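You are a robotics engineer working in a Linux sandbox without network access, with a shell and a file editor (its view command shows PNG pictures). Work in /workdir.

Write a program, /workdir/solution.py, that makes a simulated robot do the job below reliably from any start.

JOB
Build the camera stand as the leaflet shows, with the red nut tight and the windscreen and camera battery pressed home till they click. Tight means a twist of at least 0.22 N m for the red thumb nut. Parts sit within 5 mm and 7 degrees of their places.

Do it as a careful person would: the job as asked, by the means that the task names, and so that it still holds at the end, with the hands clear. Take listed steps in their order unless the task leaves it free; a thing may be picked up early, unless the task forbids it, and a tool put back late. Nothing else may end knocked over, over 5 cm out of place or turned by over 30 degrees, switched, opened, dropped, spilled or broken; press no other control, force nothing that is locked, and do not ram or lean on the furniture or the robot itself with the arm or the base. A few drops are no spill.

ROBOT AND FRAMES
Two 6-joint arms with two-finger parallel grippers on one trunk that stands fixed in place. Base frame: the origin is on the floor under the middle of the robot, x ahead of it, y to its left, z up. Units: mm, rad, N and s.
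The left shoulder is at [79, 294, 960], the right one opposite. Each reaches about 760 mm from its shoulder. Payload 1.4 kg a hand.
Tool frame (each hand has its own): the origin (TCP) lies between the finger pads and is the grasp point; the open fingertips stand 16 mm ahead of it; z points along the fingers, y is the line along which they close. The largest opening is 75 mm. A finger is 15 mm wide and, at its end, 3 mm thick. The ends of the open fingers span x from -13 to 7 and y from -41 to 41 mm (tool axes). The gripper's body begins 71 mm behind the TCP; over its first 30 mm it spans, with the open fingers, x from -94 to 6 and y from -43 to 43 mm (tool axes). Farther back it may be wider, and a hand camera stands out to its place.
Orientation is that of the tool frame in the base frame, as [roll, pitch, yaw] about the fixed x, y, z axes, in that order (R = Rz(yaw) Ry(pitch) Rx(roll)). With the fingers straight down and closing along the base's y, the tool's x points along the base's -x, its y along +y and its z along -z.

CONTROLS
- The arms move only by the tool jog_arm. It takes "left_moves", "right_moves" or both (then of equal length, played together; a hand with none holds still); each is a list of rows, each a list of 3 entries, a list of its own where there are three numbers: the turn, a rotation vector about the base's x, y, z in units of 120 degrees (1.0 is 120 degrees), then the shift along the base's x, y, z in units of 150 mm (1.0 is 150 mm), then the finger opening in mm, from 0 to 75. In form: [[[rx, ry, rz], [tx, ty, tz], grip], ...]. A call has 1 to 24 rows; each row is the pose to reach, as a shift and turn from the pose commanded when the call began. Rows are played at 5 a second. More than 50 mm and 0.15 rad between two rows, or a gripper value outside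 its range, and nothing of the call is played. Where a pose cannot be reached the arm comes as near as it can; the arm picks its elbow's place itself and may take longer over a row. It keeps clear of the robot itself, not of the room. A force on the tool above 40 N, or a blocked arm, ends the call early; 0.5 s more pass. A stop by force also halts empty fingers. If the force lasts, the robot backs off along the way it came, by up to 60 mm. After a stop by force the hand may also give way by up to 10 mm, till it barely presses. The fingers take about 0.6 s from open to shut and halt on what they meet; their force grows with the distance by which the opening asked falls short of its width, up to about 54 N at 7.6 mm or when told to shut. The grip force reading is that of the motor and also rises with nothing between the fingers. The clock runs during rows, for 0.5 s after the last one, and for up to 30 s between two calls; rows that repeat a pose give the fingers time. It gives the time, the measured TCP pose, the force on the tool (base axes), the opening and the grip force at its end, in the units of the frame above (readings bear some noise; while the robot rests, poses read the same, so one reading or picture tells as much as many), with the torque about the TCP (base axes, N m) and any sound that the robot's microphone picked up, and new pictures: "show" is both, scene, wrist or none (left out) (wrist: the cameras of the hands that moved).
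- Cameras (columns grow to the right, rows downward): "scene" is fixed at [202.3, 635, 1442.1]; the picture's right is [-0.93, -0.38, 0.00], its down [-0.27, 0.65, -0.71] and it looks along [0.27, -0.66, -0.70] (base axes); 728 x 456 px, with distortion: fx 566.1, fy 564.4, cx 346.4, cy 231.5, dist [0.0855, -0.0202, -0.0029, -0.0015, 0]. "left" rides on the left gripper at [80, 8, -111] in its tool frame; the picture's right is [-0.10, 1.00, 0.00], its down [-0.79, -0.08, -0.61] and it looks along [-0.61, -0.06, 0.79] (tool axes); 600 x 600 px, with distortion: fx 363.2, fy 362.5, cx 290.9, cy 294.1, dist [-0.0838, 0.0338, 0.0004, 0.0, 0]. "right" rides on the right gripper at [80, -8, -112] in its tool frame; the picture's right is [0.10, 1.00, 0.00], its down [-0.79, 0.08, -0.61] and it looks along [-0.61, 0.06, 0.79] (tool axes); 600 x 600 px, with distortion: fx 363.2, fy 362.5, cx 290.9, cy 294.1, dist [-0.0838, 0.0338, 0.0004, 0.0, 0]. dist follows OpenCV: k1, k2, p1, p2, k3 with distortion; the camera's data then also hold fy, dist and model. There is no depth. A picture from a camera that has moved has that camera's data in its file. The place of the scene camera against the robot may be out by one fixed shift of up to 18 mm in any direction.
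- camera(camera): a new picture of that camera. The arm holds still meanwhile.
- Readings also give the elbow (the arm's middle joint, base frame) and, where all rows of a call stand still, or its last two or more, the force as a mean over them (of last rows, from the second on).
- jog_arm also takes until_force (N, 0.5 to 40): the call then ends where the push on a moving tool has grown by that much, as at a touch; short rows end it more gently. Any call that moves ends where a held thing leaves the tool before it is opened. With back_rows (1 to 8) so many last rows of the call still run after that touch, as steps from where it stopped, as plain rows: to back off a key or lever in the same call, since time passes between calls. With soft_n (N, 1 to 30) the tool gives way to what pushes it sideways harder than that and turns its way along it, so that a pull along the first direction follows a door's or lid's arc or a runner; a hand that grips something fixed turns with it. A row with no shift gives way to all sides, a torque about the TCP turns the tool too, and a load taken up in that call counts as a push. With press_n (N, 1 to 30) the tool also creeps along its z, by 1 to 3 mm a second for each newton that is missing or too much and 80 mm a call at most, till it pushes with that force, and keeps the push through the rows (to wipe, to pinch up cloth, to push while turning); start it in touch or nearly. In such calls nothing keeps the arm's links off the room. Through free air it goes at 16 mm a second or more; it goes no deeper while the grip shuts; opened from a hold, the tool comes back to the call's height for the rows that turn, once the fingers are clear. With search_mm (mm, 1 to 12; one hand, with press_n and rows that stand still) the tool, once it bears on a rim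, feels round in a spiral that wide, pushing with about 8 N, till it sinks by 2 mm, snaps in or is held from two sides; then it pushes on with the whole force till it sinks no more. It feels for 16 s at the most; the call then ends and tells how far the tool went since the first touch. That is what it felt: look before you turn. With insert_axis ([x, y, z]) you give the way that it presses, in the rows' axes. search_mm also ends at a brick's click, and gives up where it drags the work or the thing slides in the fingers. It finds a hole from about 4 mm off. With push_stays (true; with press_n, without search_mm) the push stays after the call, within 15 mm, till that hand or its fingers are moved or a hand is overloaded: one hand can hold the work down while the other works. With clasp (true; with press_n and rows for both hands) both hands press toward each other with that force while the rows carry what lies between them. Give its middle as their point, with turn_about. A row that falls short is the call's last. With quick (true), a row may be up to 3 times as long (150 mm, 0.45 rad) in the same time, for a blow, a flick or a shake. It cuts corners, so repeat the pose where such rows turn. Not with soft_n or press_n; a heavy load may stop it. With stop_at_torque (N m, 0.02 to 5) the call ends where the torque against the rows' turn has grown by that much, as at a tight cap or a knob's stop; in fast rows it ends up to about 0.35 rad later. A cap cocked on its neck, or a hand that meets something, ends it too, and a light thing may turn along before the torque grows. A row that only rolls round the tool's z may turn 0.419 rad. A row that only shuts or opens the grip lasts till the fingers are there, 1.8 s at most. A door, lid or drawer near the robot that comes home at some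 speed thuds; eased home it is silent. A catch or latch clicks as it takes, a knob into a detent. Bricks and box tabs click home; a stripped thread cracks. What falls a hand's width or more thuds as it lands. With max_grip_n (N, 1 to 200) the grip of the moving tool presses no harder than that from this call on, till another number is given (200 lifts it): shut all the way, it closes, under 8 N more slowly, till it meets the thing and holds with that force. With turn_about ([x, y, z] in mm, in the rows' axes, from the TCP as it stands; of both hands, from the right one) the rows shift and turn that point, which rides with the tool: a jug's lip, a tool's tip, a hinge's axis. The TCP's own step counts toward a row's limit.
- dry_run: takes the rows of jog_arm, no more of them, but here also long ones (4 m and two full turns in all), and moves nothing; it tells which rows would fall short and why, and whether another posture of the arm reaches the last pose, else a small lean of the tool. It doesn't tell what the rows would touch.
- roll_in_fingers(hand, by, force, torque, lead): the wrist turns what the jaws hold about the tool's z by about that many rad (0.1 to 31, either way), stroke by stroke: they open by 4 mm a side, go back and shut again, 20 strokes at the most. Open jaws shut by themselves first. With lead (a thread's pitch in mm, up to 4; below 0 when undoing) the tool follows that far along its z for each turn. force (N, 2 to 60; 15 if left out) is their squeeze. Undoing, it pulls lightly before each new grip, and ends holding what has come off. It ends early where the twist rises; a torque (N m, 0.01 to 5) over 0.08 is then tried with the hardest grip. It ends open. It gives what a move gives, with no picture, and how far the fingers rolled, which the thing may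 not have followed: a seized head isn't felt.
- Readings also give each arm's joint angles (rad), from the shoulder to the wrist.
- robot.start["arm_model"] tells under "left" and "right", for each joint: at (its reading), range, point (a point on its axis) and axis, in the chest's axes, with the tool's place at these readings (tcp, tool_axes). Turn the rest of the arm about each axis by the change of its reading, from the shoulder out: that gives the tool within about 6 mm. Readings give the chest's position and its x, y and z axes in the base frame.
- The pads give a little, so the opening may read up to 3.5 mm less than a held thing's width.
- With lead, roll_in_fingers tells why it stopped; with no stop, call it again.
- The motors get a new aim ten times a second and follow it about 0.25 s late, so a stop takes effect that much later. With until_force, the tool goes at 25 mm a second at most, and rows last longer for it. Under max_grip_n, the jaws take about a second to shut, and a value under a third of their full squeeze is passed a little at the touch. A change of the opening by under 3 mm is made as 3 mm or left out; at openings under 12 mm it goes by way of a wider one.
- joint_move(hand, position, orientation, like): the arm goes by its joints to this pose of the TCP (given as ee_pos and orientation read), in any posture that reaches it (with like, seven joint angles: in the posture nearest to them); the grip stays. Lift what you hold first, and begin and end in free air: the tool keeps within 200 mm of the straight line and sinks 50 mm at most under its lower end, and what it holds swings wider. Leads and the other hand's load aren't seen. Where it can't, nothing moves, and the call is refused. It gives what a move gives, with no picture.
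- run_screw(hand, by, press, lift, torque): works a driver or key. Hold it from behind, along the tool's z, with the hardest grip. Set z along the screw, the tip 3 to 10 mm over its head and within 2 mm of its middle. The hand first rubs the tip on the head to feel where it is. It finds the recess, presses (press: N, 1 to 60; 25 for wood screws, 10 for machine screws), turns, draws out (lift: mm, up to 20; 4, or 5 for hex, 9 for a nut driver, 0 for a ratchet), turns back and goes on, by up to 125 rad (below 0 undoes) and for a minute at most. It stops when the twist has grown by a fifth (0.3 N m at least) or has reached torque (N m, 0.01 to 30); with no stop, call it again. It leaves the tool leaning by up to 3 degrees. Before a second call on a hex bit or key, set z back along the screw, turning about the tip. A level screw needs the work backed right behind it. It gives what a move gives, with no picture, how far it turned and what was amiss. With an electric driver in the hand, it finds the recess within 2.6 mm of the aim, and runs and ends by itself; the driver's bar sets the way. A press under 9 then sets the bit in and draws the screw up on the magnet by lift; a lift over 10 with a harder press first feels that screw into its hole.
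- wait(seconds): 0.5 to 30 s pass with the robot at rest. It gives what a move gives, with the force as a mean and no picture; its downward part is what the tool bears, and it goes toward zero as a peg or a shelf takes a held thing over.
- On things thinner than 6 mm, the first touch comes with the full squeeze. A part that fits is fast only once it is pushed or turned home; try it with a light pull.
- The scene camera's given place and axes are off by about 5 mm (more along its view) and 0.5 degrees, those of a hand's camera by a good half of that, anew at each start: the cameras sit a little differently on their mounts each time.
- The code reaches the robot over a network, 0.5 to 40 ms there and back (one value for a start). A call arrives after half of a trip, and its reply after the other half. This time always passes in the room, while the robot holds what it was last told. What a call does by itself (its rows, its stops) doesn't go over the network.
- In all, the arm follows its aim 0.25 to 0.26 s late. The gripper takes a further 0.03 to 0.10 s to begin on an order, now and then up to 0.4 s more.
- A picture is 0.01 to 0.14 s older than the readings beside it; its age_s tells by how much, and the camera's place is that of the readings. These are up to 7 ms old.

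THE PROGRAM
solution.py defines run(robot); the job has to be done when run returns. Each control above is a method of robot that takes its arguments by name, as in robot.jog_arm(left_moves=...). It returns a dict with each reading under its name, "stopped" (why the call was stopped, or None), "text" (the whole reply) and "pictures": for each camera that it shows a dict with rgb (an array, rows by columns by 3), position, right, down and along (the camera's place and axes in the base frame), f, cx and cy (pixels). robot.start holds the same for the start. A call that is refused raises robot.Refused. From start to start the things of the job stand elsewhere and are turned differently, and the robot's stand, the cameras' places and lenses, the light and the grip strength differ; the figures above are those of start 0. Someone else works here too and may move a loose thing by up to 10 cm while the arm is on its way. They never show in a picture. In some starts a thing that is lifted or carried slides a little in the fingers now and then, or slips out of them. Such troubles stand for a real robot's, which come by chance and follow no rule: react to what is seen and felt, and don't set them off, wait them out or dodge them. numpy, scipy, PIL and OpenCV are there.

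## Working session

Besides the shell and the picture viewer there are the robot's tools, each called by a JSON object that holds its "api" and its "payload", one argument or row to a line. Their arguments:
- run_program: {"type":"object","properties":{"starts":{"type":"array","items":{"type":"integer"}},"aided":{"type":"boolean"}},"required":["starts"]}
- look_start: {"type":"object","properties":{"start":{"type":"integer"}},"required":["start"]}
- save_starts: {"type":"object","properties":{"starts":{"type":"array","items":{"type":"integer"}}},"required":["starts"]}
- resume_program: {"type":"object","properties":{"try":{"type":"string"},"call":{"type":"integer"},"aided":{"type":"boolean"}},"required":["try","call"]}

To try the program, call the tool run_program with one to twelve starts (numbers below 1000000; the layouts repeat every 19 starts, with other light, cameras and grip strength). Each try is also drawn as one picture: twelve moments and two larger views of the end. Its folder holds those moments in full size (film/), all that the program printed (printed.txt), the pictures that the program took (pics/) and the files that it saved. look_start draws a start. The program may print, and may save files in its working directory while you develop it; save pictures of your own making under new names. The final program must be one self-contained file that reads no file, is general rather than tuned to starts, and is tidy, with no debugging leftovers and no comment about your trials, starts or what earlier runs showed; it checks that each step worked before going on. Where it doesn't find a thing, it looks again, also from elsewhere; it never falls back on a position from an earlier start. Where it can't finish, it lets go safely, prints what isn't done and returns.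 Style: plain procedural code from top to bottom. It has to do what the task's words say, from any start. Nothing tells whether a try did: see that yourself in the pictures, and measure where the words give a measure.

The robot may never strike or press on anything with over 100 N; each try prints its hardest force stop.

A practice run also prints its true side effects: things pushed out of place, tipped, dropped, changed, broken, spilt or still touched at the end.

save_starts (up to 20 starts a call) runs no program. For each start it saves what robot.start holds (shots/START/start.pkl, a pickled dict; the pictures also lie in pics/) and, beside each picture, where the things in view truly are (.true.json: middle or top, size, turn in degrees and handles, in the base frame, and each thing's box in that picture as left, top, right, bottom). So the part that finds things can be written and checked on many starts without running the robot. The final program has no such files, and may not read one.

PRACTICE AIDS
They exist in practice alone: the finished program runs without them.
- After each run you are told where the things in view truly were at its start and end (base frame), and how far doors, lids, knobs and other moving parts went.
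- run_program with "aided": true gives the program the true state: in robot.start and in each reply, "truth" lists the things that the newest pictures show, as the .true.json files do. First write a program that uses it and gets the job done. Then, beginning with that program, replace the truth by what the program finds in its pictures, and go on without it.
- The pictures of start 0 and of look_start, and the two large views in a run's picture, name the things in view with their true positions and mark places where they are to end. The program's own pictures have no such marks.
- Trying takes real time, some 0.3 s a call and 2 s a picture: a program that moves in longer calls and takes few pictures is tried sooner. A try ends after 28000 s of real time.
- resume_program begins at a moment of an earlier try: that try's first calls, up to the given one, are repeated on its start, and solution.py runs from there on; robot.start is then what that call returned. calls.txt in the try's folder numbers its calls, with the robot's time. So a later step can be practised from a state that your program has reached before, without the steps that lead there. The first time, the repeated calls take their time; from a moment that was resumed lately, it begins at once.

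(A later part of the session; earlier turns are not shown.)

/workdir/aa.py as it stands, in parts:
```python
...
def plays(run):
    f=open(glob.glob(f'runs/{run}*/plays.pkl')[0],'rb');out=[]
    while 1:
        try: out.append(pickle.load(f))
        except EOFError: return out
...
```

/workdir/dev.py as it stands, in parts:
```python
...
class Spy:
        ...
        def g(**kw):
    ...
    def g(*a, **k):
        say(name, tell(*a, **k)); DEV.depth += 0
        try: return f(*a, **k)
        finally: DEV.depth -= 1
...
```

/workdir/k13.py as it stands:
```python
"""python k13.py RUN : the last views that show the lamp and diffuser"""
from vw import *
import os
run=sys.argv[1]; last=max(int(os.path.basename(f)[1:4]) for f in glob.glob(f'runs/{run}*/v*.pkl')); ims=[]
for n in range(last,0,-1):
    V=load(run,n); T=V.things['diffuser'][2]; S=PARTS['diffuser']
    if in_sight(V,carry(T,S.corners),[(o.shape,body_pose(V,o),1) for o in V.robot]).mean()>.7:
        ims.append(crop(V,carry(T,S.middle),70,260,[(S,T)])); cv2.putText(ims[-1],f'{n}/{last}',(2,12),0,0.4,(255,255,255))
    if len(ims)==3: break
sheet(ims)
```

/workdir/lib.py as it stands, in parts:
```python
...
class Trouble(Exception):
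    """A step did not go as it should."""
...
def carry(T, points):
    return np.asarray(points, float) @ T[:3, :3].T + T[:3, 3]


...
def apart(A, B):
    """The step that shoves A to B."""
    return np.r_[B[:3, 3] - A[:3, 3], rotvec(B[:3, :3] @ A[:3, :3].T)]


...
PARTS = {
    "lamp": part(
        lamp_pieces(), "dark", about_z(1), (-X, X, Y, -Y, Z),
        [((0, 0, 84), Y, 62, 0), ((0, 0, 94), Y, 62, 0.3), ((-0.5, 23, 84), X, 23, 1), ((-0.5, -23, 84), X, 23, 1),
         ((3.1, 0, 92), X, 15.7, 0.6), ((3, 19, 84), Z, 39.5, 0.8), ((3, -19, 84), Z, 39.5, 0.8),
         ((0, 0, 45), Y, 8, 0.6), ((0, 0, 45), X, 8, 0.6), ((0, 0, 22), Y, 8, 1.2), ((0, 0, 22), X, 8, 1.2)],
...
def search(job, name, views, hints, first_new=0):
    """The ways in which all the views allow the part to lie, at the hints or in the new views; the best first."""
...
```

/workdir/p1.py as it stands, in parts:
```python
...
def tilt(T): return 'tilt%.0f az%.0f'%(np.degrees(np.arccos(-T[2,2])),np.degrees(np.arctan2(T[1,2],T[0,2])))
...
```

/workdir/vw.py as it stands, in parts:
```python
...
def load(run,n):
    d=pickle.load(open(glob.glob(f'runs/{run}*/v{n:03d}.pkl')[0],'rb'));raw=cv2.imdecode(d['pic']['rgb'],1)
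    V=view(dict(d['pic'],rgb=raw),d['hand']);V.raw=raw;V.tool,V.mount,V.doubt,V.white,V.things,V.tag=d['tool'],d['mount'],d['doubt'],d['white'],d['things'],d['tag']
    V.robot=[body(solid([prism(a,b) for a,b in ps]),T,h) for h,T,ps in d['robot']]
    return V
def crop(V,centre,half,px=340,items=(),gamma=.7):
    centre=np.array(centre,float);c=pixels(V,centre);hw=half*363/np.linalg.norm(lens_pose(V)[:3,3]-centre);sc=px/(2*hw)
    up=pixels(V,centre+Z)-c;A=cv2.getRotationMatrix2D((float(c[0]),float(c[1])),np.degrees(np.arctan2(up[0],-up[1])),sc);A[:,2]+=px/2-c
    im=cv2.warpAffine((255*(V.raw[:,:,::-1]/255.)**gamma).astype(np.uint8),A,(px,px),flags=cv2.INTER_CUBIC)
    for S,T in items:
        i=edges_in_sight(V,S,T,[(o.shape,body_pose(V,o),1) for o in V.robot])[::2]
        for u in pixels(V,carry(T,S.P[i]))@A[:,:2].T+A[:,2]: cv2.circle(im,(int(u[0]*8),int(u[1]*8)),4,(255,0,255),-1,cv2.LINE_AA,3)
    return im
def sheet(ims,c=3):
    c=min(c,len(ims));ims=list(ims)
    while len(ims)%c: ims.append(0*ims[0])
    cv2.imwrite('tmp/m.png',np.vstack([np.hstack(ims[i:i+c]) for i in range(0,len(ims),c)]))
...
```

View /workdir/tmp/m.png

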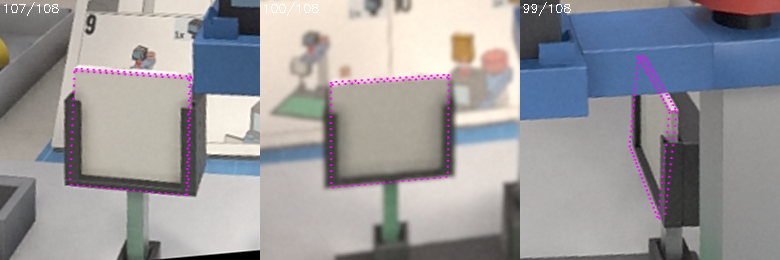

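{"api": "run_program", "payload": {
  "starts": [190,191,192,193,194,195,196,197,198,199,200,201]
}}

```text
start 190: the program ran to its end; ended at 1177 s after 444 calls; force stops 0; side effects: none; picture: runs/054_start190/film.png
truly, at the start (base frame, mm): silver post middle [603.0, 175.0, 839.0], turned -90.0 degrees; blue camera arm middle [507.0, 303.0, 755.0], turned -9.0 degrees; black camera middle [357.0, 54.0, 774.0], turned 93.0 degrees; small lamp middle [638.0, -52.0, 757.0], turned 3.0 degrees; white diffuser middle [528.0, -255.0, 770.0], turned -90.0 degrees; silver microphone middle [618.0, -270.0, 789.0], turned -90.0 degrees; red thumb nut middle [419.0, 189.0, 756.0], turned -26.0 degrees; yellow camera battery middle [569.0, -352.0, 746.0], turned -163.0 degrees; orange windscreen middle [337.0, -110.0, 760.0], turned -77.0 degrees
truly, at the end (base frame, mm): silver post middle [559.0, 0.0, 847.0], turned -90.0 degrees; blue camera arm middle [513.0, 1.0, 923.0], turned -91.0 degrees; black camera middle [477.0, 2.0, 933.0], turned -91.0 degrees; small lamp middle [559.0, 76.0, 805.0], turned -90.0 degrees; white diffuser middle [553.0, 76.0, 845.0], turned -90.0 degrees; silver microphone middle [560.0, -76.0, 797.0], turned -71.0 degrees; red thumb nut middle [557.0, 1.0, 939.0], turned -10.0 degrees; yellow camera battery middle [477.0, 3.0, 959.0], turned 89.0 degrees; orange windscreen middle [560.0, -76.0, 836.0], turned -162.0 degrees
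[28] the lamp is not where it was
[368] the camera slipped out of the left hand
The camera stand is built.

start 191: the program ran to its end; ended at 993 s after 410 calls; force stops 0; side effects: none; picture: runs/054_start191/film.png
truly, at the start (base frame, mm): silver post middle [553.0, 175.0, 839.0], turned -90.0 degrees; blue camera arm middle [508.0, 363.0, 753.0], turned -172.0 degrees; black camera middle [395.0, -182.0, 775.0], turned -6.0 degrees; small lamp middle [587.0, -120.0, 757.0], turned 35.0 degrees; white diffuser middle [478.0, -255.0, 770.0], turned -90.0 degrees; silver microphone middle [568.0, -270.0, 789.0], turned -90.0 degrees; red thumb nut middle [304.0, 15.0, 756.0], turned 109.0 degrees; yellow camera battery middle [455.0, -325.0, 748.0], turned -77.0 degrees; orange windscreen middle [314.0, -86.0, 759.0], turned -120.0 degrees; stand plate middle [448.0, 0.0, 767.0], turned -90.0 degrees; grey kit board middle [458.0, 0.0, 755.0], turned -90.0 degrees; stand leaflet middle [738.0, 0.0, 873.0], turned -90.0 degrees
truly, at the end (base frame, mm): silver post middle [509.0, 0.0, 847.0], turned -90.0 degrees; blue camera arm middle [463.0, 0.0, 923.0], turned -90.0 degrees; black camera middle [427.0, 0.0, 933.0], turned -91.0 degrees; small lamp middle [509.0, 76.0, 805.0], turned -91.0 degrees; white diffuser middle [503.0, 76.0, 845.0], turned -91.0 degrees; silver microphone middle [510.0, -76.0, 797.0], turned -81.0 degrees; red thumb nut middle [507.0, 0.0, 939.0], turned 123.0 degrees; yellow camera battery middle [427.0, 0.0, 959.0], turned 88.0 degrees; orange windscreen middle [510.0, -76.0, 836.0], turned 92.0 degrees
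[352] the battery is not where it was
The camera stand is built.

start 192: the program ran to its end; ended at 931 s after 391 calls; force stops 0; side effects: none; picture: runs/054_start192/film.png
truly, at the start (base frame, mm): silver post middle [603.0, 275.0, 839.0], turned -90.0 degrees; blue camera arm middle [578.0, 376.0, 755.0], turned -173.0 degrees; black camera middle [363.0, -56.0, 774.0], turned -101.0 degrees; small lamp middle [635.0, -12.0, 757.0], turned -26.0 degrees; white diffuser middle [528.0, -155.0, 770.0], turned -90.0 degrees; silver microphone middle [618.0, -170.0, 789.0], turned -90.0 degrees; red thumb nut middle [357.0, 239.0, 756.0], turned -43.0 degrees; yellow camera battery middle [498.0, -289.0, 746.0], turned 54.0 degrees; orange windscreen middle [364.0, 110.0, 759.0], turned 1.0 degrees; stand plate middle [498.0, 100.0, 767.0], turned -90.0 degrees; grey kit board middle [508.0, 100.0, 755.0], turned -90.0 degrees
truly, at the end (base frame, mm): silver post middle [559.0, 100.0, 847.0], turned -90.0 degrees; blue camera arm middle [513.0, 100.0, 923.0], turned -90.0 degrees; black camera middle [477.0, 100.0, 933.0], turned -90.0 degrees; small lamp middle [559.0, 176.0, 805.0], turned -89.0 degrees; white diffuser middle [553.0, 176.0, 845.0], turned -89.0 degrees; silver microphone middle [560.0, 24.0, 797.0], turned -60.0 degrees; red thumb nut middle [557.0, 100.0, 939.0], turned -23.0 degrees; yellow camera battery middle [477.0, 100.0, 959.0], turned 89.0 degrees; orange windscreen middle [560.0, 24.0, 836.0], turned 63.0 degrees
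The camera stand is built.

start 193: the program ran to its end; ended at 1052 s after 449 calls; force stops 0; side effects: none; picture: runs/054_start193/film.png
truly, at the start (base frame, mm): silver post middle [553.0, 275.0, 839.0], turned -90.0 degrees; blue camera arm middle [398.0, 380.0, 755.0], turned 92.0 degrees; black camera middle [392.0, -80.0, 775.0], turned 61.0 degrees; small lamp middle [569.0, 120.0, 757.0], turned 150.0 degrees; white diffuser middle [478.0, -155.0, 770.0], turned -90.0 degrees; silver microphone middle [568.0, -170.0, 789.0], turned -90.0 degrees; red thumb nut middle [427.0, 247.0, 756.0], turned 136.0 degrees; yellow camera battery middle [562.0, -276.0, 746.0], turned 118.0 degrees; orange windscreen middle [293.0, 59.0, 759.0], turned -147.0 degrees
truly, at the end (base frame, mm): silver post middle [509.0, 100.0, 847.0], turned -90.0 degrees; blue camera arm middle [463.0, 100.0, 923.0], turned -91.0 degrees; black camera middle [427.0, 101.0, 933.0], turned -91.0 degrees; small lamp middle [509.0, 176.0, 805.0], turned -89.0 degrees; white diffuser middle [503.0, 175.0, 845.0], turned -89.0 degrees; silver microphone middle [510.0, 24.0, 797.0], turned -89.0 degrees; red thumb nut middle [507.0, 100.0, 939.0], turned 104.0 degrees; yellow camera battery middle [427.0, 101.0, 959.0], turned -90.0 degrees; orange windscreen middle [510.0, 24.0, 836.0], turned 109.0 degrees; stand plate middle [448.0, 100.0, 767.0], turned -90.0 degrees
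The camera stand is built.

start 194: the program ran to its end; ended at 993 s after 427 calls; force stops 0; side effects: none; picture: runs/054_start194/film.png
truly, at the start (base frame, mm): silver post middle [553.0, 225.0, 839.0], turned -90.0 degrees; blue camera arm middle [476.0, 265.0, 755.0], turned -12.0 degrees; black camera middle [305.0, 123.0, 774.0], turned 52.0 degrees; small lamp middle [570.0, -60.0, 757.0], turned 79.0 degrees; white diffuser middle [478.0, -205.0, 770.0], turned -90.0 degrees; silver microphone middle [568.0, -220.0, 789.0], turned -90.0 degrees; red thumb nut middle [298.0, 224.0, 756.0], turned -122.0 degrees; yellow camera battery middle [376.0, -258.0, 751.0], turned 32.0 degrees; orange windscreen middle [326.0, -70.0, 759.0], turned -60.0 degrees; stand plate middle [448.0, 50.0, 767.0], turned -90.0 degrees; grey kit board middle [458.0, 50.0, 755.0], turned -90.0 degrees
truly, at the end (base frame, mm): silver post middle [509.0, 50.0, 847.0], turned -90.0 degrees; blue camera arm middle [463.0, 50.0, 923.0], turned -90.0 degrees; black camera middle [427.0, 51.0, 933.0], turned -90.0 degrees; small lamp middle [509.0, 126.0, 805.0], turned -91.0 degrees; white diffuser middle [503.0, 126.0, 845.0], turned -91.0 degrees; silver microphone middle [510.0, -26.0, 797.0], turned -89.0 degrees; red thumb nut middle [507.0, 50.0, 939.0], turned -136.0 degrees; yellow camera battery middle [426.0, 51.0, 959.0], turned 89.0 degrees; orange windscreen middle [510.0, -26.0, 836.0], turned 30.0 degrees
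The camera stand is built.

start 195: the program ran to its end; ended at 951 s after 430 calls; force stops 0; side effects: none; picture: runs/054_start195/film.png
truly, at the start (base frame, mm): silver post middle [603.0, 125.0, 839.0], turned -90.0 degrees; blue camera arm middle [553.0, 254.0, 755.0], turned 141.0 degrees; black camera middle [441.0, -211.0, 775.0], turned -26.0 degrees; small lamp middle [603.0, -230.0, 797.0], turned -90.0 degrees; white diffuser middle [528.0, -305.0, 770.0], turned -90.0 degrees; silver microphone middle [618.0, -320.0, 789.0], turned -90.0 degrees; red thumb nut middle [373.0, -107.0, 756.0], turned -105.0 degrees; yellow camera battery middle [464.0, -341.0, 751.0], turned 153.0 degrees; orange windscreen middle [354.0, -227.0, 759.0], turned -57.0 degrees; stand plate middle [498.0, -50.0, 767.0], turned -90.0 degrees; grey kit board middle [508.0, -50.0, 755.0], turned -90.0 degrees
truly, at the end (base frame, mm): silver post middle [559.0, -50.0, 847.0], turned -90.0 degrees; blue camera arm middle [513.0, -50.0, 923.0], turned -91.0 degrees; black camera middle [477.0, -50.0, 933.0], turned -91.0 degrees; small lamp middle [559.0, 26.0, 805.0], turned -90.0 degrees; white diffuser middle [553.0, 26.0, 845.0], turned -90.0 degrees; silver microphone middle [560.0, -126.0, 797.0], turned -45.0 degrees; red thumb nut middle [557.0, -51.0, 939.0], turned 175.0 degrees; yellow camera battery middle [477.0, -50.0, 959.0], turned 89.0 degrees; orange windscreen middle [560.0, -126.0, 836.0], turned 175.0 degrees
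[73] the diffuser slid in the fingers instead of entering its seat
[389] the battery does not show in the right hand
[390] the left arm was stopped: stopped in row 1 (right hand): the held thing left the tool; the commanded pos
[391] the battery slipped out of the right hand
The camera stand is built.

start 196: the program ran to its end; ended at 919 s after 380 calls; force stops 0; side effects: none; picture: runs/054_start196/film.png
truly, at the start (base frame, mm): silver post middle [553.0, 275.0, 839.0], turned -90.0 degrees; blue camera arm middle [408.0, 429.0, 754.0], turned -172.0 degrees; black camera middle [291.0, 38.0, 774.0], turned -161.0 degrees; small lamp middle [594.0, 152.0, 757.0], turned -13.0 degrees; white diffuser middle [478.0, -155.0, 770.0], turned -90.0 degrees; silver microphone middle [568.0, -170.0, 789.0], turned -90.0 degrees; red thumb nut middle [300.0, 191.0, 756.0], turned -31.0 degrees; yellow camera battery middle [369.0, -220.0, 749.0], turned 46.0 degrees; orange windscreen middle [299.0, 104.0, 759.0], turned 86.0 degrees; stand plate middle [448.0, 100.0, 767.0], turned -90.0 degrees; grey kit board middle [458.0, 100.0, 755.0], turned -90.0 degrees; stand leaflet middle [738.0, 100.0, 873.0], turned -90.0 degrees
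truly, at the end (base frame, mm): silver post middle [509.0, 101.0, 847.0], turned -90.0 degrees; blue camera arm middle [463.0, 101.0, 923.0], turned -90.0 degrees; black camera middle [427.0, 101.0, 933.0], turned -90.0 degrees; silver microphone middle [510.0, 24.0, 797.0], turned -88.0 degrees; red thumb nut middle [507.0, 101.0, 939.0], turned -25.0 degrees; yellow camera battery middle [426.0, 101.0, 960.0], turned 89.0 degrees; orange windscreen middle [510.0, 24.0, 836.0], turned 45.0 degrees; stand plate middle [448.0, 100.0, 767.0], turned -90.0 degrees
The camera stand is built.

start 197: the program ran to its end; ended at 1016 s after 438 calls; force stops 0; side effects: none; picture: runs/054_start197/film.png
truly, at the start (base frame, mm): silver post middle [553.0, 275.0, 839.0], turned -90.0 degrees; blue camera arm middle [421.0, 281.0, 755.0], turned -123.0 degrees; black camera middle [318.0, 63.0, 774.0], turned -115.0 degrees; small lamp middle [581.0, -29.0, 757.0], turned 49.0 degrees; white diffuser middle [478.0, -155.0, 770.0], turned -90.0 degrees; silver microphone middle [568.0, -170.0, 789.0], turned -90.0 degrees; red thumb nut middle [289.0, 131.0, 756.0], turned -81.0 degrees; yellow camera battery middle [420.0, -141.0, 751.0], turned 24.0 degrees; orange windscreen middle [323.0, -2.0, 759.0], turned 106.0 degrees; stand plate middle [448.0, 100.0, 767.0], turned -90.0 degrees; grey kit board middle [458.0, 100.0, 755.0], turned -90.0 degrees
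truly, at the end (base frame, mm): silver post middle [509.0, 100.0, 847.0], turned 90.0 degrees; blue camera arm middle [463.0, 100.0, 923.0], turned -90.0 degrees; black camera middle [427.0, 101.0, 933.0], turned -90.0 degrees; small lamp middle [510.0, 176.0, 805.0], turned -90.0 degrees; white diffuser middle [503.0, 175.0, 845.0], turned -90.0 degrees; silver microphone middle [510.0, 24.0, 797.0], turned -88.0 degrees; red thumb nut middle [507.0, 100.0, 939.0], turned -80.0 degrees; yellow camera battery middle [427.0, 101.0, 959.0], turned 89.0 degrees; orange windscreen middle [510.0, 24.0, 836.0], turned 88.0 degrees; stand plate middle [448.0, 100.0, 767.0], turned -90.0 degrees
[204] the post slid in the fingers instead of entering its seat
The camera stand is built.

start 198: the program ran to its end; ended at 1043 s after 429 calls; force stops 0; side effects: none; picture: runs/054_start198/film.png
truly, at the start (base frame, mm): silver post middle [603.0, 325.0, 839.0], turned -90.0 degrees; blue camera arm middle [598.0, 417.0, 755.0], turned 115.0 degrees; black camera middle [459.0, -27.0, 774.0], turned -115.0 degrees; small lamp middle [694.0, 71.0, 773.0], turned -180.0 degrees; white diffuser middle [528.0, -105.0, 770.0], turned -90.0 degrees; silver microphone middle [618.0, -120.0, 789.0], turned -90.0 degrees; red thumb nut middle [370.0, -3.0, 756.0], turned 158.0 degrees; yellow camera battery middle [379.0, -154.0, 751.0], turned 95.0 degrees; orange windscreen middle [350.0, 61.0, 759.0], turned -171.0 degrees; stand plate middle [498.0, 150.0, 767.0], turned -90.0 degrees; grey kit board middle [508.0, 150.0, 755.0], turned -90.0 degrees
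truly, at the end (base frame, mm): silver post middle [559.0, 150.0, 847.0], turned -90.0 degrees; blue camera arm middle [513.0, 150.0, 923.0], turned -90.0 degrees; black camera middle [477.0, 150.0, 933.0], turned -91.0 degrees; small lamp middle [560.0, 226.0, 805.0], turned -90.0 degrees; white diffuser middle [553.0, 226.0, 845.0], turned -90.0 degrees; silver microphone middle [560.0, 75.0, 797.0], turned -89.0 degrees; red thumb nut middle [557.0, 150.0, 939.0], turned 99.0 degrees; yellow camera battery middle [477.0, 150.0, 959.0], turned 89.0 degrees; orange windscreen middle [560.0, 75.0, 836.0], turned 108.0 degrees; stand plate middle [498.0, 150.0, 767.0], turned -90.0 degrees; grey kit board middle [508.0, 150.0, 755.0], turned -90.0 degrees
[384] the right hand did not get hold of the battery
The camera stand is built.

start 199: the program ran to its end; ended at 1085 s after 431 calls; force stops 0; side effects: none; picture: runs/054_start199/film.png
truly, at the start (base frame, mm): silver post middle [553.0, 325.0, 839.0], turned -90.0 degrees; blue camera arm middle [458.0, 424.0, 755.0], turned -87.0 degrees; black camera middle [308.0, -7.0, 774.0], turned -172.0 degrees; small lamp middle [591.0, 236.0, 757.0], turned 168.0 degrees; white diffuser middle [478.0, -105.0, 770.0], turned -90.0 degrees; silver microphone middle [568.0, -120.0, 789.0], turned -90.0 degrees; red thumb nut middle [278.0, 290.0, 751.0], turned -15.0 degrees; yellow camera battery middle [616.0, -120.0, 751.0], turned -18.0 degrees; orange windscreen middle [410.0, 292.0, 759.0], turned 68.0 degrees; stand plate middle [448.0, 150.0, 767.0], turned -90.0 degrees; grey kit board middle [458.0, 150.0, 755.0], turned -90.0 degrees
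truly, at the end (base frame, mm): silver post middle [509.0, 151.0, 847.0], turned -90.0 degrees; blue camera arm middle [463.0, 152.0, 923.0], turned -91.0 degrees; black camera middle [427.0, 153.0, 933.0], turned -91.0 degrees; small lamp middle [509.0, 226.0, 805.0], turned -90.0 degrees; white diffuser middle [503.0, 226.0, 845.0], turned -90.0 degrees; yellow camera battery middle [426.0, 153.0, 959.0], turned 89.0 degrees; orange windscreen middle [510.0, 74.0, 836.0], turned 165.0 degrees; stand plate middle [448.0, 150.0, 767.0], turned -90.0 degrees; grey kit board middle [458.0, 150.0, 755.0], turned -90.0 degrees
[26] the left hand did not get hold of the lamp
The camera stand is built.

start 200: the program ran to its end; ended at 984 s after 408 calls; force stops 0; side effects: none; picture: runs/054_start200/film.png
truly, at the start (base frame, mm): silver post middle [603.0, 175.0, 839.0], turned -90.0 degrees; blue camera arm middle [545.0, 308.0, 755.0], turned 39.0 degrees; black camera middle [355.0, 22.0, 774.0], turned -31.0 degrees; small lamp middle [629.0, -94.0, 757.0], turned -28.0 degrees; white diffuser middle [528.0, -255.0, 770.0], turned -90.0 degrees; silver microphone middle [618.0, -270.0, 789.0], turned -90.0 degrees; red thumb nut middle [455.0, 154.0, 756.0], turned -32.0 degrees; yellow camera battery middle [557.0, -272.0, 751.0], turned -179.0 degrees; orange windscreen middle [343.0, -166.0, 759.0], turned 153.0 degrees; stand plate middle [498.0, 0.0, 767.0], turned -90.0 degrees; grey kit board middle [508.0, 0.0, 755.0], turned -90.0 degrees
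truly, at the end (base frame, mm): silver post middle [559.0, 0.0, 847.0], turned -90.0 degrees; blue camera arm middle [513.0, 1.0, 923.0], turned -91.0 degrees; black camera middle [477.0, 1.0, 933.0], turned -91.0 degrees; small lamp middle [559.0, 76.0, 805.0], turned -91.0 degrees; white diffuser middle [553.0, 75.0, 845.0], turned -90.0 degrees; silver microphone middle [560.0, -76.0, 797.0], turned -72.0 degrees; red thumb nut middle [557.0, 0.0, 939.0], turned -40.0 degrees; yellow camera battery middle [477.0, 1.0, 959.0], turned 89.0 degrees; orange windscreen middle [560.0, -76.0, 836.0], turned 169.0 degrees
The camera stand is built.

start 201: the program ran to its end; ended at 1061 s after 460 calls; force stops 0; side effects: none; picture: runs/054_start201/film.png
truly, at the start (base frame, mm): silver post middle [553.0, 225.0, 839.0], turned -90.0 degrees; blue camera arm middle [560.0, 320.0, 755.0], turned 32.0 degrees; black camera middle [358.0, -115.0, 776.0], turned -90.0 degrees; small lamp middle [596.0, -117.0, 757.0], turned 179.0 degrees; white diffuser middle [478.0, -205.0, 770.0], turned -90.0 degrees; silver microphone middle [568.0, -220.0, 789.0], turned -90.0 degrees; red thumb nut middle [497.0, 200.0, 756.0], turned 76.0 degrees; yellow camera battery middle [429.0, -294.0, 746.0], turned -158.0 degrees; orange windscreen middle [276.0, 48.0, 757.0], turned -135.0 degrees
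truly, at the end (base frame, mm): silver post middle [509.0, 50.0, 847.0], turned -90.0 degrees; blue camera arm middle [463.0, 50.0, 923.0], turned -90.0 degrees; black camera middle [428.0, 50.0, 933.0], turned -90.0 degrees; small lamp middle [509.0, 126.0, 805.0], turned -91.0 degrees; white diffuser middle [503.0, 127.0, 845.0], turned -92.0 degrees; silver microphone middle [510.0, -26.0, 797.0], turned -47.0 degrees; red thumb nut middle [507.0, 50.0, 939.0], turned 73.0 degrees; yellow camera battery middle [427.0, 50.0, 959.0], turned -90.0 degrees; orange windscreen middle [510.0, -26.0, 836.0], turned 150.0 degrees
The camera stand is built.
```

```bash
cd /workdir && python k13.py 054_start196; cp tmp/m.png tmp/m196.png; grep -h -B6 -A12 "does not show in the right" runs/054_start195/log.txt | cut -c1-190;  echo; grep -h -B4 -A1 "did not get hold" runs/054_start19[89]/log.txt | cut -c1-200; echo;  grep -h -B14 -A6 "slid in the fingers" runs/054_start197/log.txt | cut -c1-160
cat > tmp/q10.py <<'E'
import sys; sys.path.insert(0,'.')
from vw import *
ims=[cv2.resize(cv2.imread('tmp/m196.png')[:,:260],(300,300))]
for run,n,name in (('053_start180',8,'lamp'),('054_start199',8,'lamp')):
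    V=load(run,n); T=V.things[name][2]; ims.append(crop(V,carry(T,PARTS[name].core),70,300,[(PARTS[name],T)]))
sheet(ims)
E
python tmp/q10.py
```

```text
[377 849s] make_sure battery [171, 108, 75] [-1.0, 1.0] calls 0 changed False
[378 858s] take battery right w25.0 slant[0. 0. 0.]0 p[ -40.7 -304.4   21.7] tilt17 az65 grasp [-16.3   0.   30.3] [ 1.   0.  -0.3]
[381 865s] o115 r kit0.71 (-0.5 1.5 0.7|0.2 0.1 0.2) battery 0.96/109 (0.0 -0.0 0.3|-0.4 -0.7 0.1)
[387 873s] o116 r kit0.78 (-0.5 -0.0 0.2|0.1 0.1 -0.0) battery 0.54/52 (-0.6 0.8 -0.2|-3.2 1.8 -0.4)
[388 873s] o117 r kit0.80 (-0.0 -0.2 0.2|0.0 0.0 -0.0) battery 0.52/25 (-0.5 0.0 0.4|0.1 0.6 -0.3)
[389 873s] o118 r kit0.80 (0.0 -0.2 0.2|0.0 0.0 -0.0) battery 0.57/42 (0.2 -0.1 -0.3|-0.2 0.3 0.1)
[389 873s] TROUBLE mount:2539 mount:2383 bring_home:2297 pick_up:1973 check_hold:1907 Trouble('the battery does not show in the right hand')
[389 873s] STATE battery1 389
[390 876s]    > jog_arm left {} F [0.0, 0.2, -0.1] T [0.0, -0.02, 0.0] w 74.5 0.1 | ['stopped in row 1 (right hand): the held thing left the tool; the commanded pose is now the measured one'
[390 876s] TROUBLE get_clear:2350 ease_off:2100 play:2461 play:846 Trouble('the left arm was stopped: stopped in row 1 (right hand): the held thing left the tool; the commanded pose is now t
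[391 876s] TROUBLE get_clear:2350 ease_off:2100 play:2461 play:842 Trouble('the battery slipped out of the right hand')
[391 876s] hunt battery
[393 880s]   look_at v119 right [ -43.2 -306.9   50. ] kit 0.86
[393 880s]   adopt battery [ -48.5 -323.7    4. ] up [-1.   0.1  0. ] 0.98 0.82 107 [176, 131, 104]
[395 886s]   look_at v120 right [ -49.5 -319.4    5.1] kit 0.82
[395 886s]   adopt battery [ -48.4 -323.8    3.7] up [-1.   0.1  0.1] 0.93 0.82 265 [335]
[395 886s] make_sure battery [335] [-1.0, 1.0] calls 0 changed False
[395 886s] take battery right w25.0 slant[0. 0. 0.]0 p[ -41.  -318.4   21.1] tilt6 az87 grasp [-16.7   0.   27. ] [1. 0. 0.]
[397 892s] o121 r kit0.86 (-0.0 -0.6 0.1|-0.1 -0.0 -0.3) battery 0.99/109 (0.0 0.1 -0.1|0.6 -0.0 0.2)

[378 944s]   look_at v116 right [-117.9 -300.9    7.4] kit 0.82
[378 944s] make_sure battery [211, 163] [-1.0, 1.0] calls 3 changed False
[378 944s] take battery right w25.0 slant[0. 0. 0.]0 p[-107.  -303.1   23.5] tilt12 az-169 grasp [-16.3   0.   30.3] [ 1.   0.  -0.3]
[380 951s] o117 r kit0.85 (0.0 1.2 0.2|-0.0 -0.1 0.2) battery 0.98/81 (-0.2 -0.1 1.0|-0.2 -2.8 0.0)
[384 956s] TROUBLE mount:2539 mount:2383 bring_home:2297 pick_up:1971 take:1883 Trouble('the right hand did not get hold of the battery')
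[384 956s] STATE battery1 384
--
[19 48s] STATE lamp 19
[19 48s] make_sure lamp [1507] [] calls 0 changed False
[19 48s] take lamp left w62.0 slant[-5. -0. 19.]-0 p[150.1 115.3  19.6] tilt15 az77 grasp [ 7.4  0.  82. ] [-1.   0.   0.3]
[22 85s] o008 l kit0.89 (-5.1 -4.9 -4.6|-0.1 -0.5 0.1) lamp 0.96/260 (-0.2 -0.4 -1.0|-0.4 -0.2 -0.0)
[26 90s] TROUBLE mount:2539 mount:2383 bring_home:2297 pick_up:1971 take:1883 Trouble('the left hand did not get hold of the lamp')
[26 90s] STATE lamp1 26

[187 409s] misfit 41.3 (-1.1 0.2 -0.2|-0.0 0.4 -0.3) F [-0.3  0.6  0.7]
[190 417s] home_in 3 (0.6 -0.5 -0.7|-0.1 -0.1 -0.0)
[192 417s] o065 l kit0.92 (-0.6 -0.7 -0.1|0.0 -0.0 -0.1) r kit0.76 (0.1 -0.0 -0.0|0.0 0.0 0.0) post 0.76/344 (-0.1 -0.2 0.2|1.0 0.1 0.6)
[192 417s] misfit 41.3 (-0.5 -0.2 -0.4|0.4 3.1 0.3) F [-0.5  0.2  1.2]
[193 420s] home_in 1 (-0.5 -0.4 0.1|-0.1 0.5 -0.2)
[195 420s] o067 l kit0.91 (-0.8 -1.4 0.2|-0.0 -0.0 -0.2) r kit0.79 (0.3 -0.1 -0.1|-0.0 0.0 0.0) post 0.76/352 (-0.0 -0.1 0.1|0.2 0.0 0.2)
[195 420s] misfit 41.3 (-0.5 0.1 -0.0|-0.0 0.9 1.2) F [ 0.6 -0.5  1. ]
[197 424s]   lean 2 tip [72.4  0.1 39.6] F [-4.4  1.3  8.6]
[198 426s]   lean 4 tip [71.1 -0.3 39.8] F [ 4.9 -2.6 -0.3]
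[199 428s]   lean 6 tip [69.9 -1.7 39. ] F [0.1 1.5 0.4]
[200 430s]   lean 8 tip [69.  -1.9 38.3] F [0.9 2.6 2. ]
[202 434s] sink 7 reached 30.5 (4.7 0.4 31.3|-0.7 -2.7 -0.5) F [-3.4  1.2  0.9]
[204 434s] o069 l kit0.88 (0.1 0.7 0.2|0.0 -0.0 0.1) r kit0.72 (0.1 0.0 -0.2|-0.0 0.0 0.0) post 0.68/382 (-0.4 -0.4 -0.3|2.9 0.7 1.3)
[204 434s] misfit 0 (3.3 1.3 -39.3|0.8 -7.5 5.4) F [-3.4  1.2  0.9]
[204 434s] TROUBLE mount:2539 mount:2383 bring_home:2302 put_in:2182 Trouble('the post slid in the fingers instead of entering its seat')
[204 434s] STATE post1 204
[208 439s] o070 l kit0.72 (-0.4 0.1 -0.7|0.1 0.1 -0.0) post 0.88/155 (-0.1 -0.0 0.2|-0.0 0.1 0.0)
[208 439s] hand_over p[-80.6  26.4 116.6] tilt53 az-93
[211 451s] o071 l kit0.89 (-0.3 0.1 0.4|-0.1 0.1 0.0) post 0.84/160 (0.1 0.0 -0.2|0.0 -0.2 -0.0)
[211 451s] take post right w20.0 slant[0. 0. 0.]0 p[-78.    0.8 171.7] tilt88 az84 grasp [ 12.3  -0.  148.3] [-1.   0.  -0.3]
[213 456s] o072 r kit0.00 (-0.1 0.0 -0.1|-0.0 0.0 0.0) post 0.81/183 (0.2 -1.0 1.1|0.0 0.1 -0.0)
```

View /workdir/tmp/m.png

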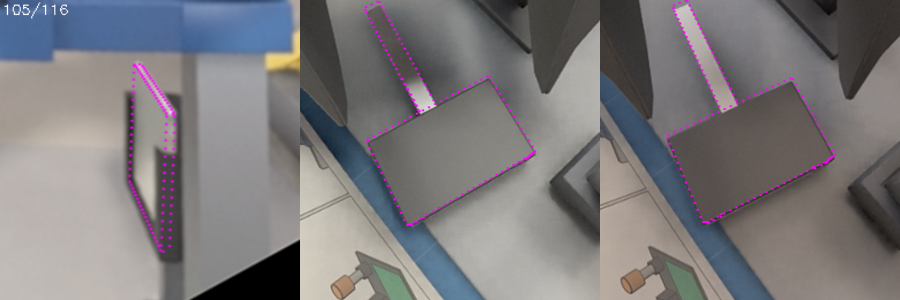

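```bash
cd /workdir && cat > tmp/q11.py <<'E'
import sys; sys.path.insert(0,'.')
from vw import *
for run,a,b in (('053_start180',22,27),('054_start199',22,28),('054_start198',380,386),('054_start195',381,387)):
    f=open(f'runs/{run}/plays.pkl','rb'); print(run)
    try:
        while 1:
            p=pickle.load(f)
            if a<=p['call']<=b: print(' ',p['call'],p['hand'],p['read'][:3,3],apart(p['read'],p['aim'])[:3],p['force'],p['width'])
    except EOFError: pass
E
python tmp/q11.py; sed -n 1,80p src/i_grasps.py; sed -n '/^def picking_costs/,/^def choose_pick/p' src/i_grasps.py; grep -h -A8 "did not get hold" runs/054_start198/log.txt | cut -c1-150
```

```text
053_start180
  23 left [598.3 256.1 781.7] [ 1.81 -0.69 -1.42] [-8.24  2.    1.59] 75.0
  24 left [603.9 259.  762.2] [ 1.25 -1.04 -1.87] [-7.87  1.41  1.64] 75.0
  25 left [603.6 258.5 761.8] [ 1.55 -0.54 -1.47] [-1.02 -0.02  1.79] 65.4
  26 left [603.6 258.6 762.4] [ 0.  -0.1 -0.6] [10.3 -2.9  0.2] 65.4
  27 left [602.4 258.6 761. ] [ 1.2 -0.1  0.8] [ 1.89 -0.63 -0.24] 75.0
054_start199
  23 left [599.4 256.1 782.1] [ 1.45 -1.04 -1.07] [-9.1   2.41  1.41] 74.9
  24 left [604.7 259.1 762.4] [-0.17 -0.95 -1.84] [-10.4    2.64   1.57] 74.9
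  25 left [602.9 259.5 759.6] [ 0.02 -1.26  0.2 ] [ 4.5 -1.5 -1.5] 74.9
  26 left [603.3 258.1 760.5] [-0.38  0.14 -0.7 ] [-0.12 -0.25  0.22] 66.5
  27 left [603.4 258.1 760.6] [-0.1  0.  -0.1] [-4.6  0.3  0.8] 66.5
  28 left [603.4 258.1 760.6] [-0.1  0.  -0.1] [-2.14  0.41  0.  ] 74.9
054_start198
  381 right [ 385.6 -148.7  792. ] [1.69 0.06 0.5 ] [ 4.82  1.49 -1.98] 40.0
  382 right [ 388.4 -147.7  775.4] [ 0.07 -1.02 -1.84] [-0.45 -0.19  2.42] 40.0
  383 right [ 387.4 -148.5  772.8] [-0.54 -1.3  -1.58] [-0.3 -0.6  2.5] 40.0
  384 right [ 387.  -147.4  772.9] [-0.14 -2.4  -1.68] [-0.33 -0.17  2.85] 0.0
  385 left [ 293.4  416.3 1012.7] [-1.1  0.7  0.1] [-3.9 -1.3 -2.2] 48.7
  386 right [ 386.3 -146.4  773.4] [ 0.6 -1.  -0.6] [-0.1 -0.4  0. ] 0.0
054_start195
  382 right [ 454.1 -362.2  787.5] [ 0.65 -0.67 -2.81] [-0.59 -0.73  2.26] 39.8
  383 right [ 458.6 -357.2  765.9] [-0.26 -1.87 -1.87] [-4.58  0.79  2.2 ] 39.8
  384 right [ 457.1 -358.5  765.1] [ 0.33 -1.78 -0.12] [ 3.6 -2.2 -1.8] 39.8
  385 right [ 458.6 -359.9  765.5] [-1.17 -0.38 -0.52] [-1.7   0.64 -0.24] 24.2
  386 right [ 457.9 -360.2  794.7] [-0.08 -0.24  0.2 ] [ 2.4 -0.9 -2.9] 15.6


# ---------------------------------------------------------------- choosing grasps

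FINGERTIP, APPROACH, REGRASP, FREE_LIFT = 15.7, 45.0, 3.0, 30.0

# The least leeway in the joints (rad) and room (mm) for a grasp that is planned, and for one that is already made.
PLANNED, MADE = (0.07, 3.5), (0.02, 2.0)


def backed(T, length):
    return T @ frame((0, 0, -length))


def opened(width, by=15):
    return min(width + by, WIDEST)


def grasps_of(S):
    """The tool poses, in the part's frame, in which the fingers hold the part and touch it nowhere else."""
    if not hasattr(S, "grasps"):
        rows = []
        for point, axis, width, cost in S.grips:
            across = np.roll(axis, 1)
            middle = frame(point, np.c_[np.cross(axis, across), axis, across])
            shut, wide = gripper(width + 1), gripper(opened(width))
            for angle, flip, (beyond, extra) in product(range(0, 360, 15), (0, 180), ((13, 0), (8, 0.2), (3, 0.7))):
                T = backed(middle @ spin(Y, angle) @ spin(Z, flip), FINGERTIP - beyond)
                points = carry(inv(T), S.skin[::2])
                passed = np.vstack([points, points + 20 * Z])
                if distance(shut, points).min() > 0 and distance(wide, passed).min() > 2.5:
                    rows.append((T, width, cost + extra))
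        S.grasps = grasp_list(*zip(*rows))
    return S.grasps


def grasp_list(poses, widths, costs, limits=PLANNED):
    return SimpleNamespace(poses=np.array(poses), widths=np.array(widths, float), costs=np.array(costs, float),
                           limits=limits)


def tire_of(S, grasp):
    """Makes a grasp dearer each time that it is used, so that the hands never go round in circles."""
    grasps = grasps_of(S)
    grasps.costs += 1.5 * np.any([alike(grasps.poses, T @ grasp, 12, 10) for T in S.turns], 0)


def lowest(tools):
    return (tools[:, 2, :3] @ OUTERMOST.T).min(1) + tools[:, 2, 3]


def tool_costs(hand, tools, widths, lift, solids, by=15, limits=PLANNED):
    """What it costs to come to these tool poses from behind and to rise from them; inf where it cannot be done."""
    costs = np.full(len(tools), np.inf)
    i = np.flatnonzero((tools[:, 2, 2] < 0.5) & (lowest(tools) > TABLE_TOP))
    postures = [postures_for(hand, T) for T in (tools[i], backed(tools[i], APPROACH), raised(tools[i], lift))]
    margin = np.min([leeway(q) for q in postures], 0)
    postures.append((2 * postures[0] + postures[1]) / 3)
    for width in set(widths[i[margin > limits[0]]]):
        for k in batches(np.flatnonzero((margin > limits[0]) & (widths[i] == width)), 400):
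            if solids is None:
                free = room(spread_over(tools[i[k]], gripper(opened(width, by)).corners), [])
            else:
                free = np.min([clearance(hand, q[k], solids, opened(width, by)) for q in postures]
                              + [clearance(hand, postures[0][k], solids, width) + 3], 0)
            costs[i[k]] = np.where(free > limits[1], np.interp(margin[k], (0.07, 0.15, 0.3), (1.4, 0.45, 0))
                                   + 0.2 * np.maximum(0, 7 - free), np.inf)
    for T in hand.shunned:
        costs += 2.5 * alike(tools, T, 60, 22)
    return costs + 0.6 * np.maximum(0, 0.2 + SIDE[hand.name] * tools[:, 1, 2])


def access(hand, S, grasps, pose, lift, solids=None, by=15):
    """What each grasp costs with the part at this pose, and the turn of the part that suits it best."""
    turns = np.array(S.turns)
    tools = (pose @ turns[:, None] @ grasps.poses).reshape(-1, 4, 4)
    costs = tool_costs(hand, tools, np.tile(grasps.widths, len(turns)), lift, solids, by, grasps.limits)
    costs = costs.reshape(len(turns), -1)
    return costs.min(0), turns[costs.argmin(0)]

def picking_costs(job, name, hand, grasps):
    """For each grasp: what picking the part up costs, its turn for that, and a slant that helps the hand to reach."""
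    b, solids, lift = job.things[name], obstacles(job, hand, (name,), False), lift_for(job, name)
    turns = np.array(b.shape.turns)
    tools, widths = (b.pose @ turns[:, None] @ grasps.poses).reshape(-1, 4, 4), np.tile(grasps.widths, len(turns))
    costs, changes = tool_costs(hand, tools, widths, lift, solids), np.tile(np.eye(4), (len(tools), 1, 1))
    for change, extra in slants(tools) if lift == FREE_LIFT else ():
        i = np.flatnonzero(costs == np.inf)
        costs[i], changes[i] = tool_costs(hand, tools[i] @ change[i], widths[i], lift, solids) + extra, change[i]
    costs = costs.reshape(len(turns), -1)
    best = costs.argmin(0)
    return costs.min(0) + grasps.costs, turns[best], changes.reshape(len(turns), -1, 4, 4)[best, np.arange(len(best))]


def choose_pick(job, name):
[384 956s] TROUBLE mount:2539 mount:2383 bring_home:2297 pick_up:1971 take:1883 Trouble('the right hand did not get hold of the battery')
[384 956s] STATE battery1 384
[388 961s] hunt battery
[390 964s]   look_at v118 right [-119.9 -305.     8.7] kit 0.86
[390 964s]   adopt battery [-121.1 -318.8    5. ] up [-1.   0.1 -0. ] 0.91 0.86 109 [164, 140]
[392 968s]   look_at v119 right [-119.8 -314.5    6. ] kit 0.86
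[392 968s]   adopt battery [-121.  -318.4    4. ] up [-1.   0.1  0. ] 0.90 0.87 276 [341]
[392 968s] make_sure battery [341] [-1.0, 1.0] calls 0 changed False
[392 968s] take battery right w25.0 slant[0. 0. 0.]0 p[-110.8 -317.4   15.9] tilt9 az95 grasp [11.7  0.  27. ] [-1.  0. -0.]
```

```bash
cd /workdir && cat > tmp/q12.py <<'E'
import re,glob,numpy as np,collections,sys
D=collections.defaultdict(list)
for f in sorted(glob.glob('runs/04[679]*/log.txt')+glob.glob('runs/05[134]*/log.txt')+glob.glob('runs/03[3578]*/log.txt')+glob.glob('runs/029*/log.txt')):
    L=open(f).read().split('\n')
    for i,a in enumerate(L):
        m=re.search(r'take (\w+) (\w+) w([\d.]+)( PINCH)? slant\[(.*?)\](\S+) p\[(.*?)\] tilt(\d+) az\S+ grasp \[(.*?)\] \[(.*?)\]',a)
        if not m: continue
        name=m[1]; g=np.array(m[9].split(),float); d=np.array(m[10].split(),float); p=np.array(m[7].split(),float); d/=np.linalg.norm(d); sl=np.array(m[5].split(),float)
        out='ok'
        for b in L[i+1:]:
            if 'TROUBLE' in b:
                t=b.split('Trouble(')[-1]
                out='moved' if 'not where' in t else 'miss' if 'get hold' in t else 'slip' if 'slipped' in t or 'not show' in t else 'enter' if 'enter' in t else 'other'; break
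            if ' take ' in b or 'DONE' in b: break
        if name=='battery':
            tip=g+15.7*d; key=(name,m[3],int(round((tip[0]*np.sign(-g[0] or 1)+5.5)/2)*2) if p[2]<30 and m[3]=='25.0' else 'up')
        else: key=(name,m[3],'slant' if np.abs(sl).max()>10 else '')
        D[key].append(out)
for k in sorted(D,key=str): print(k,dict(collections.Counter(D[k])))
E
python tmp/q12.py
```

```text
('arm', '32.0', '') {'ok': 145, 'moved': 3, 'slip': 4}
('arm', '52.0', '') {'ok': 22}
('battery', '11.0', 'up') {'ok': 2}
('battery', '25.0', 'up') {'ok': 8, 'miss': 1, 'slip': 1, 'enter': 2, 'moved': 3}
('battery', '25.0', 10) {'ok': 15}
('battery', '25.0', 4) {'ok': 122, 'miss': 5, 'slip': 6, 'moved': 5, 'other': 3}
('battery', '25.0', 8) {'slip': 1}
('battery', '33.0', 'up') {'ok': 6}
('camera', '24.0', '') {'ok': 1}
('camera', '40.0', '') {'ok': 134, 'slip': 9, 'moved': 2}
('diffuser', '3.0', '') {'ok': 31, 'enter': 2}
('diffuser', '55.0', '') {'ok': 86, 'enter': 2, 'miss': 1, 'other': 1}
('lamp', '15.7', '') {'ok': 9}
('lamp', '23.0', '') {'ok': 4}
('lamp', '39.5', '') {'ok': 97, 'moved': 2, 'slip': 4, 'enter': 1}
('lamp', '62.0', '') {'ok': 96, 'slip': 1}
('lamp', '62.0', 'slant') {'miss': 4, 'ok': 1}
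('lamp', '8.0', '') {'ok': 27, 'slip': 1, 'miss': 1}
('microphone', '16.0', '') {'ok': 120}
('nut', '33.0', '') {'ok': 118, 'slip': 1, 'moved': 2, 'other': 1}
('post', '20.0', '') {'ok': 118, 'slip': 1, 'enter': 1}
('windscreen', '30.0', '') {'ok': 155, 'other': 1, 'enter': 2, 'moved': 1}
```

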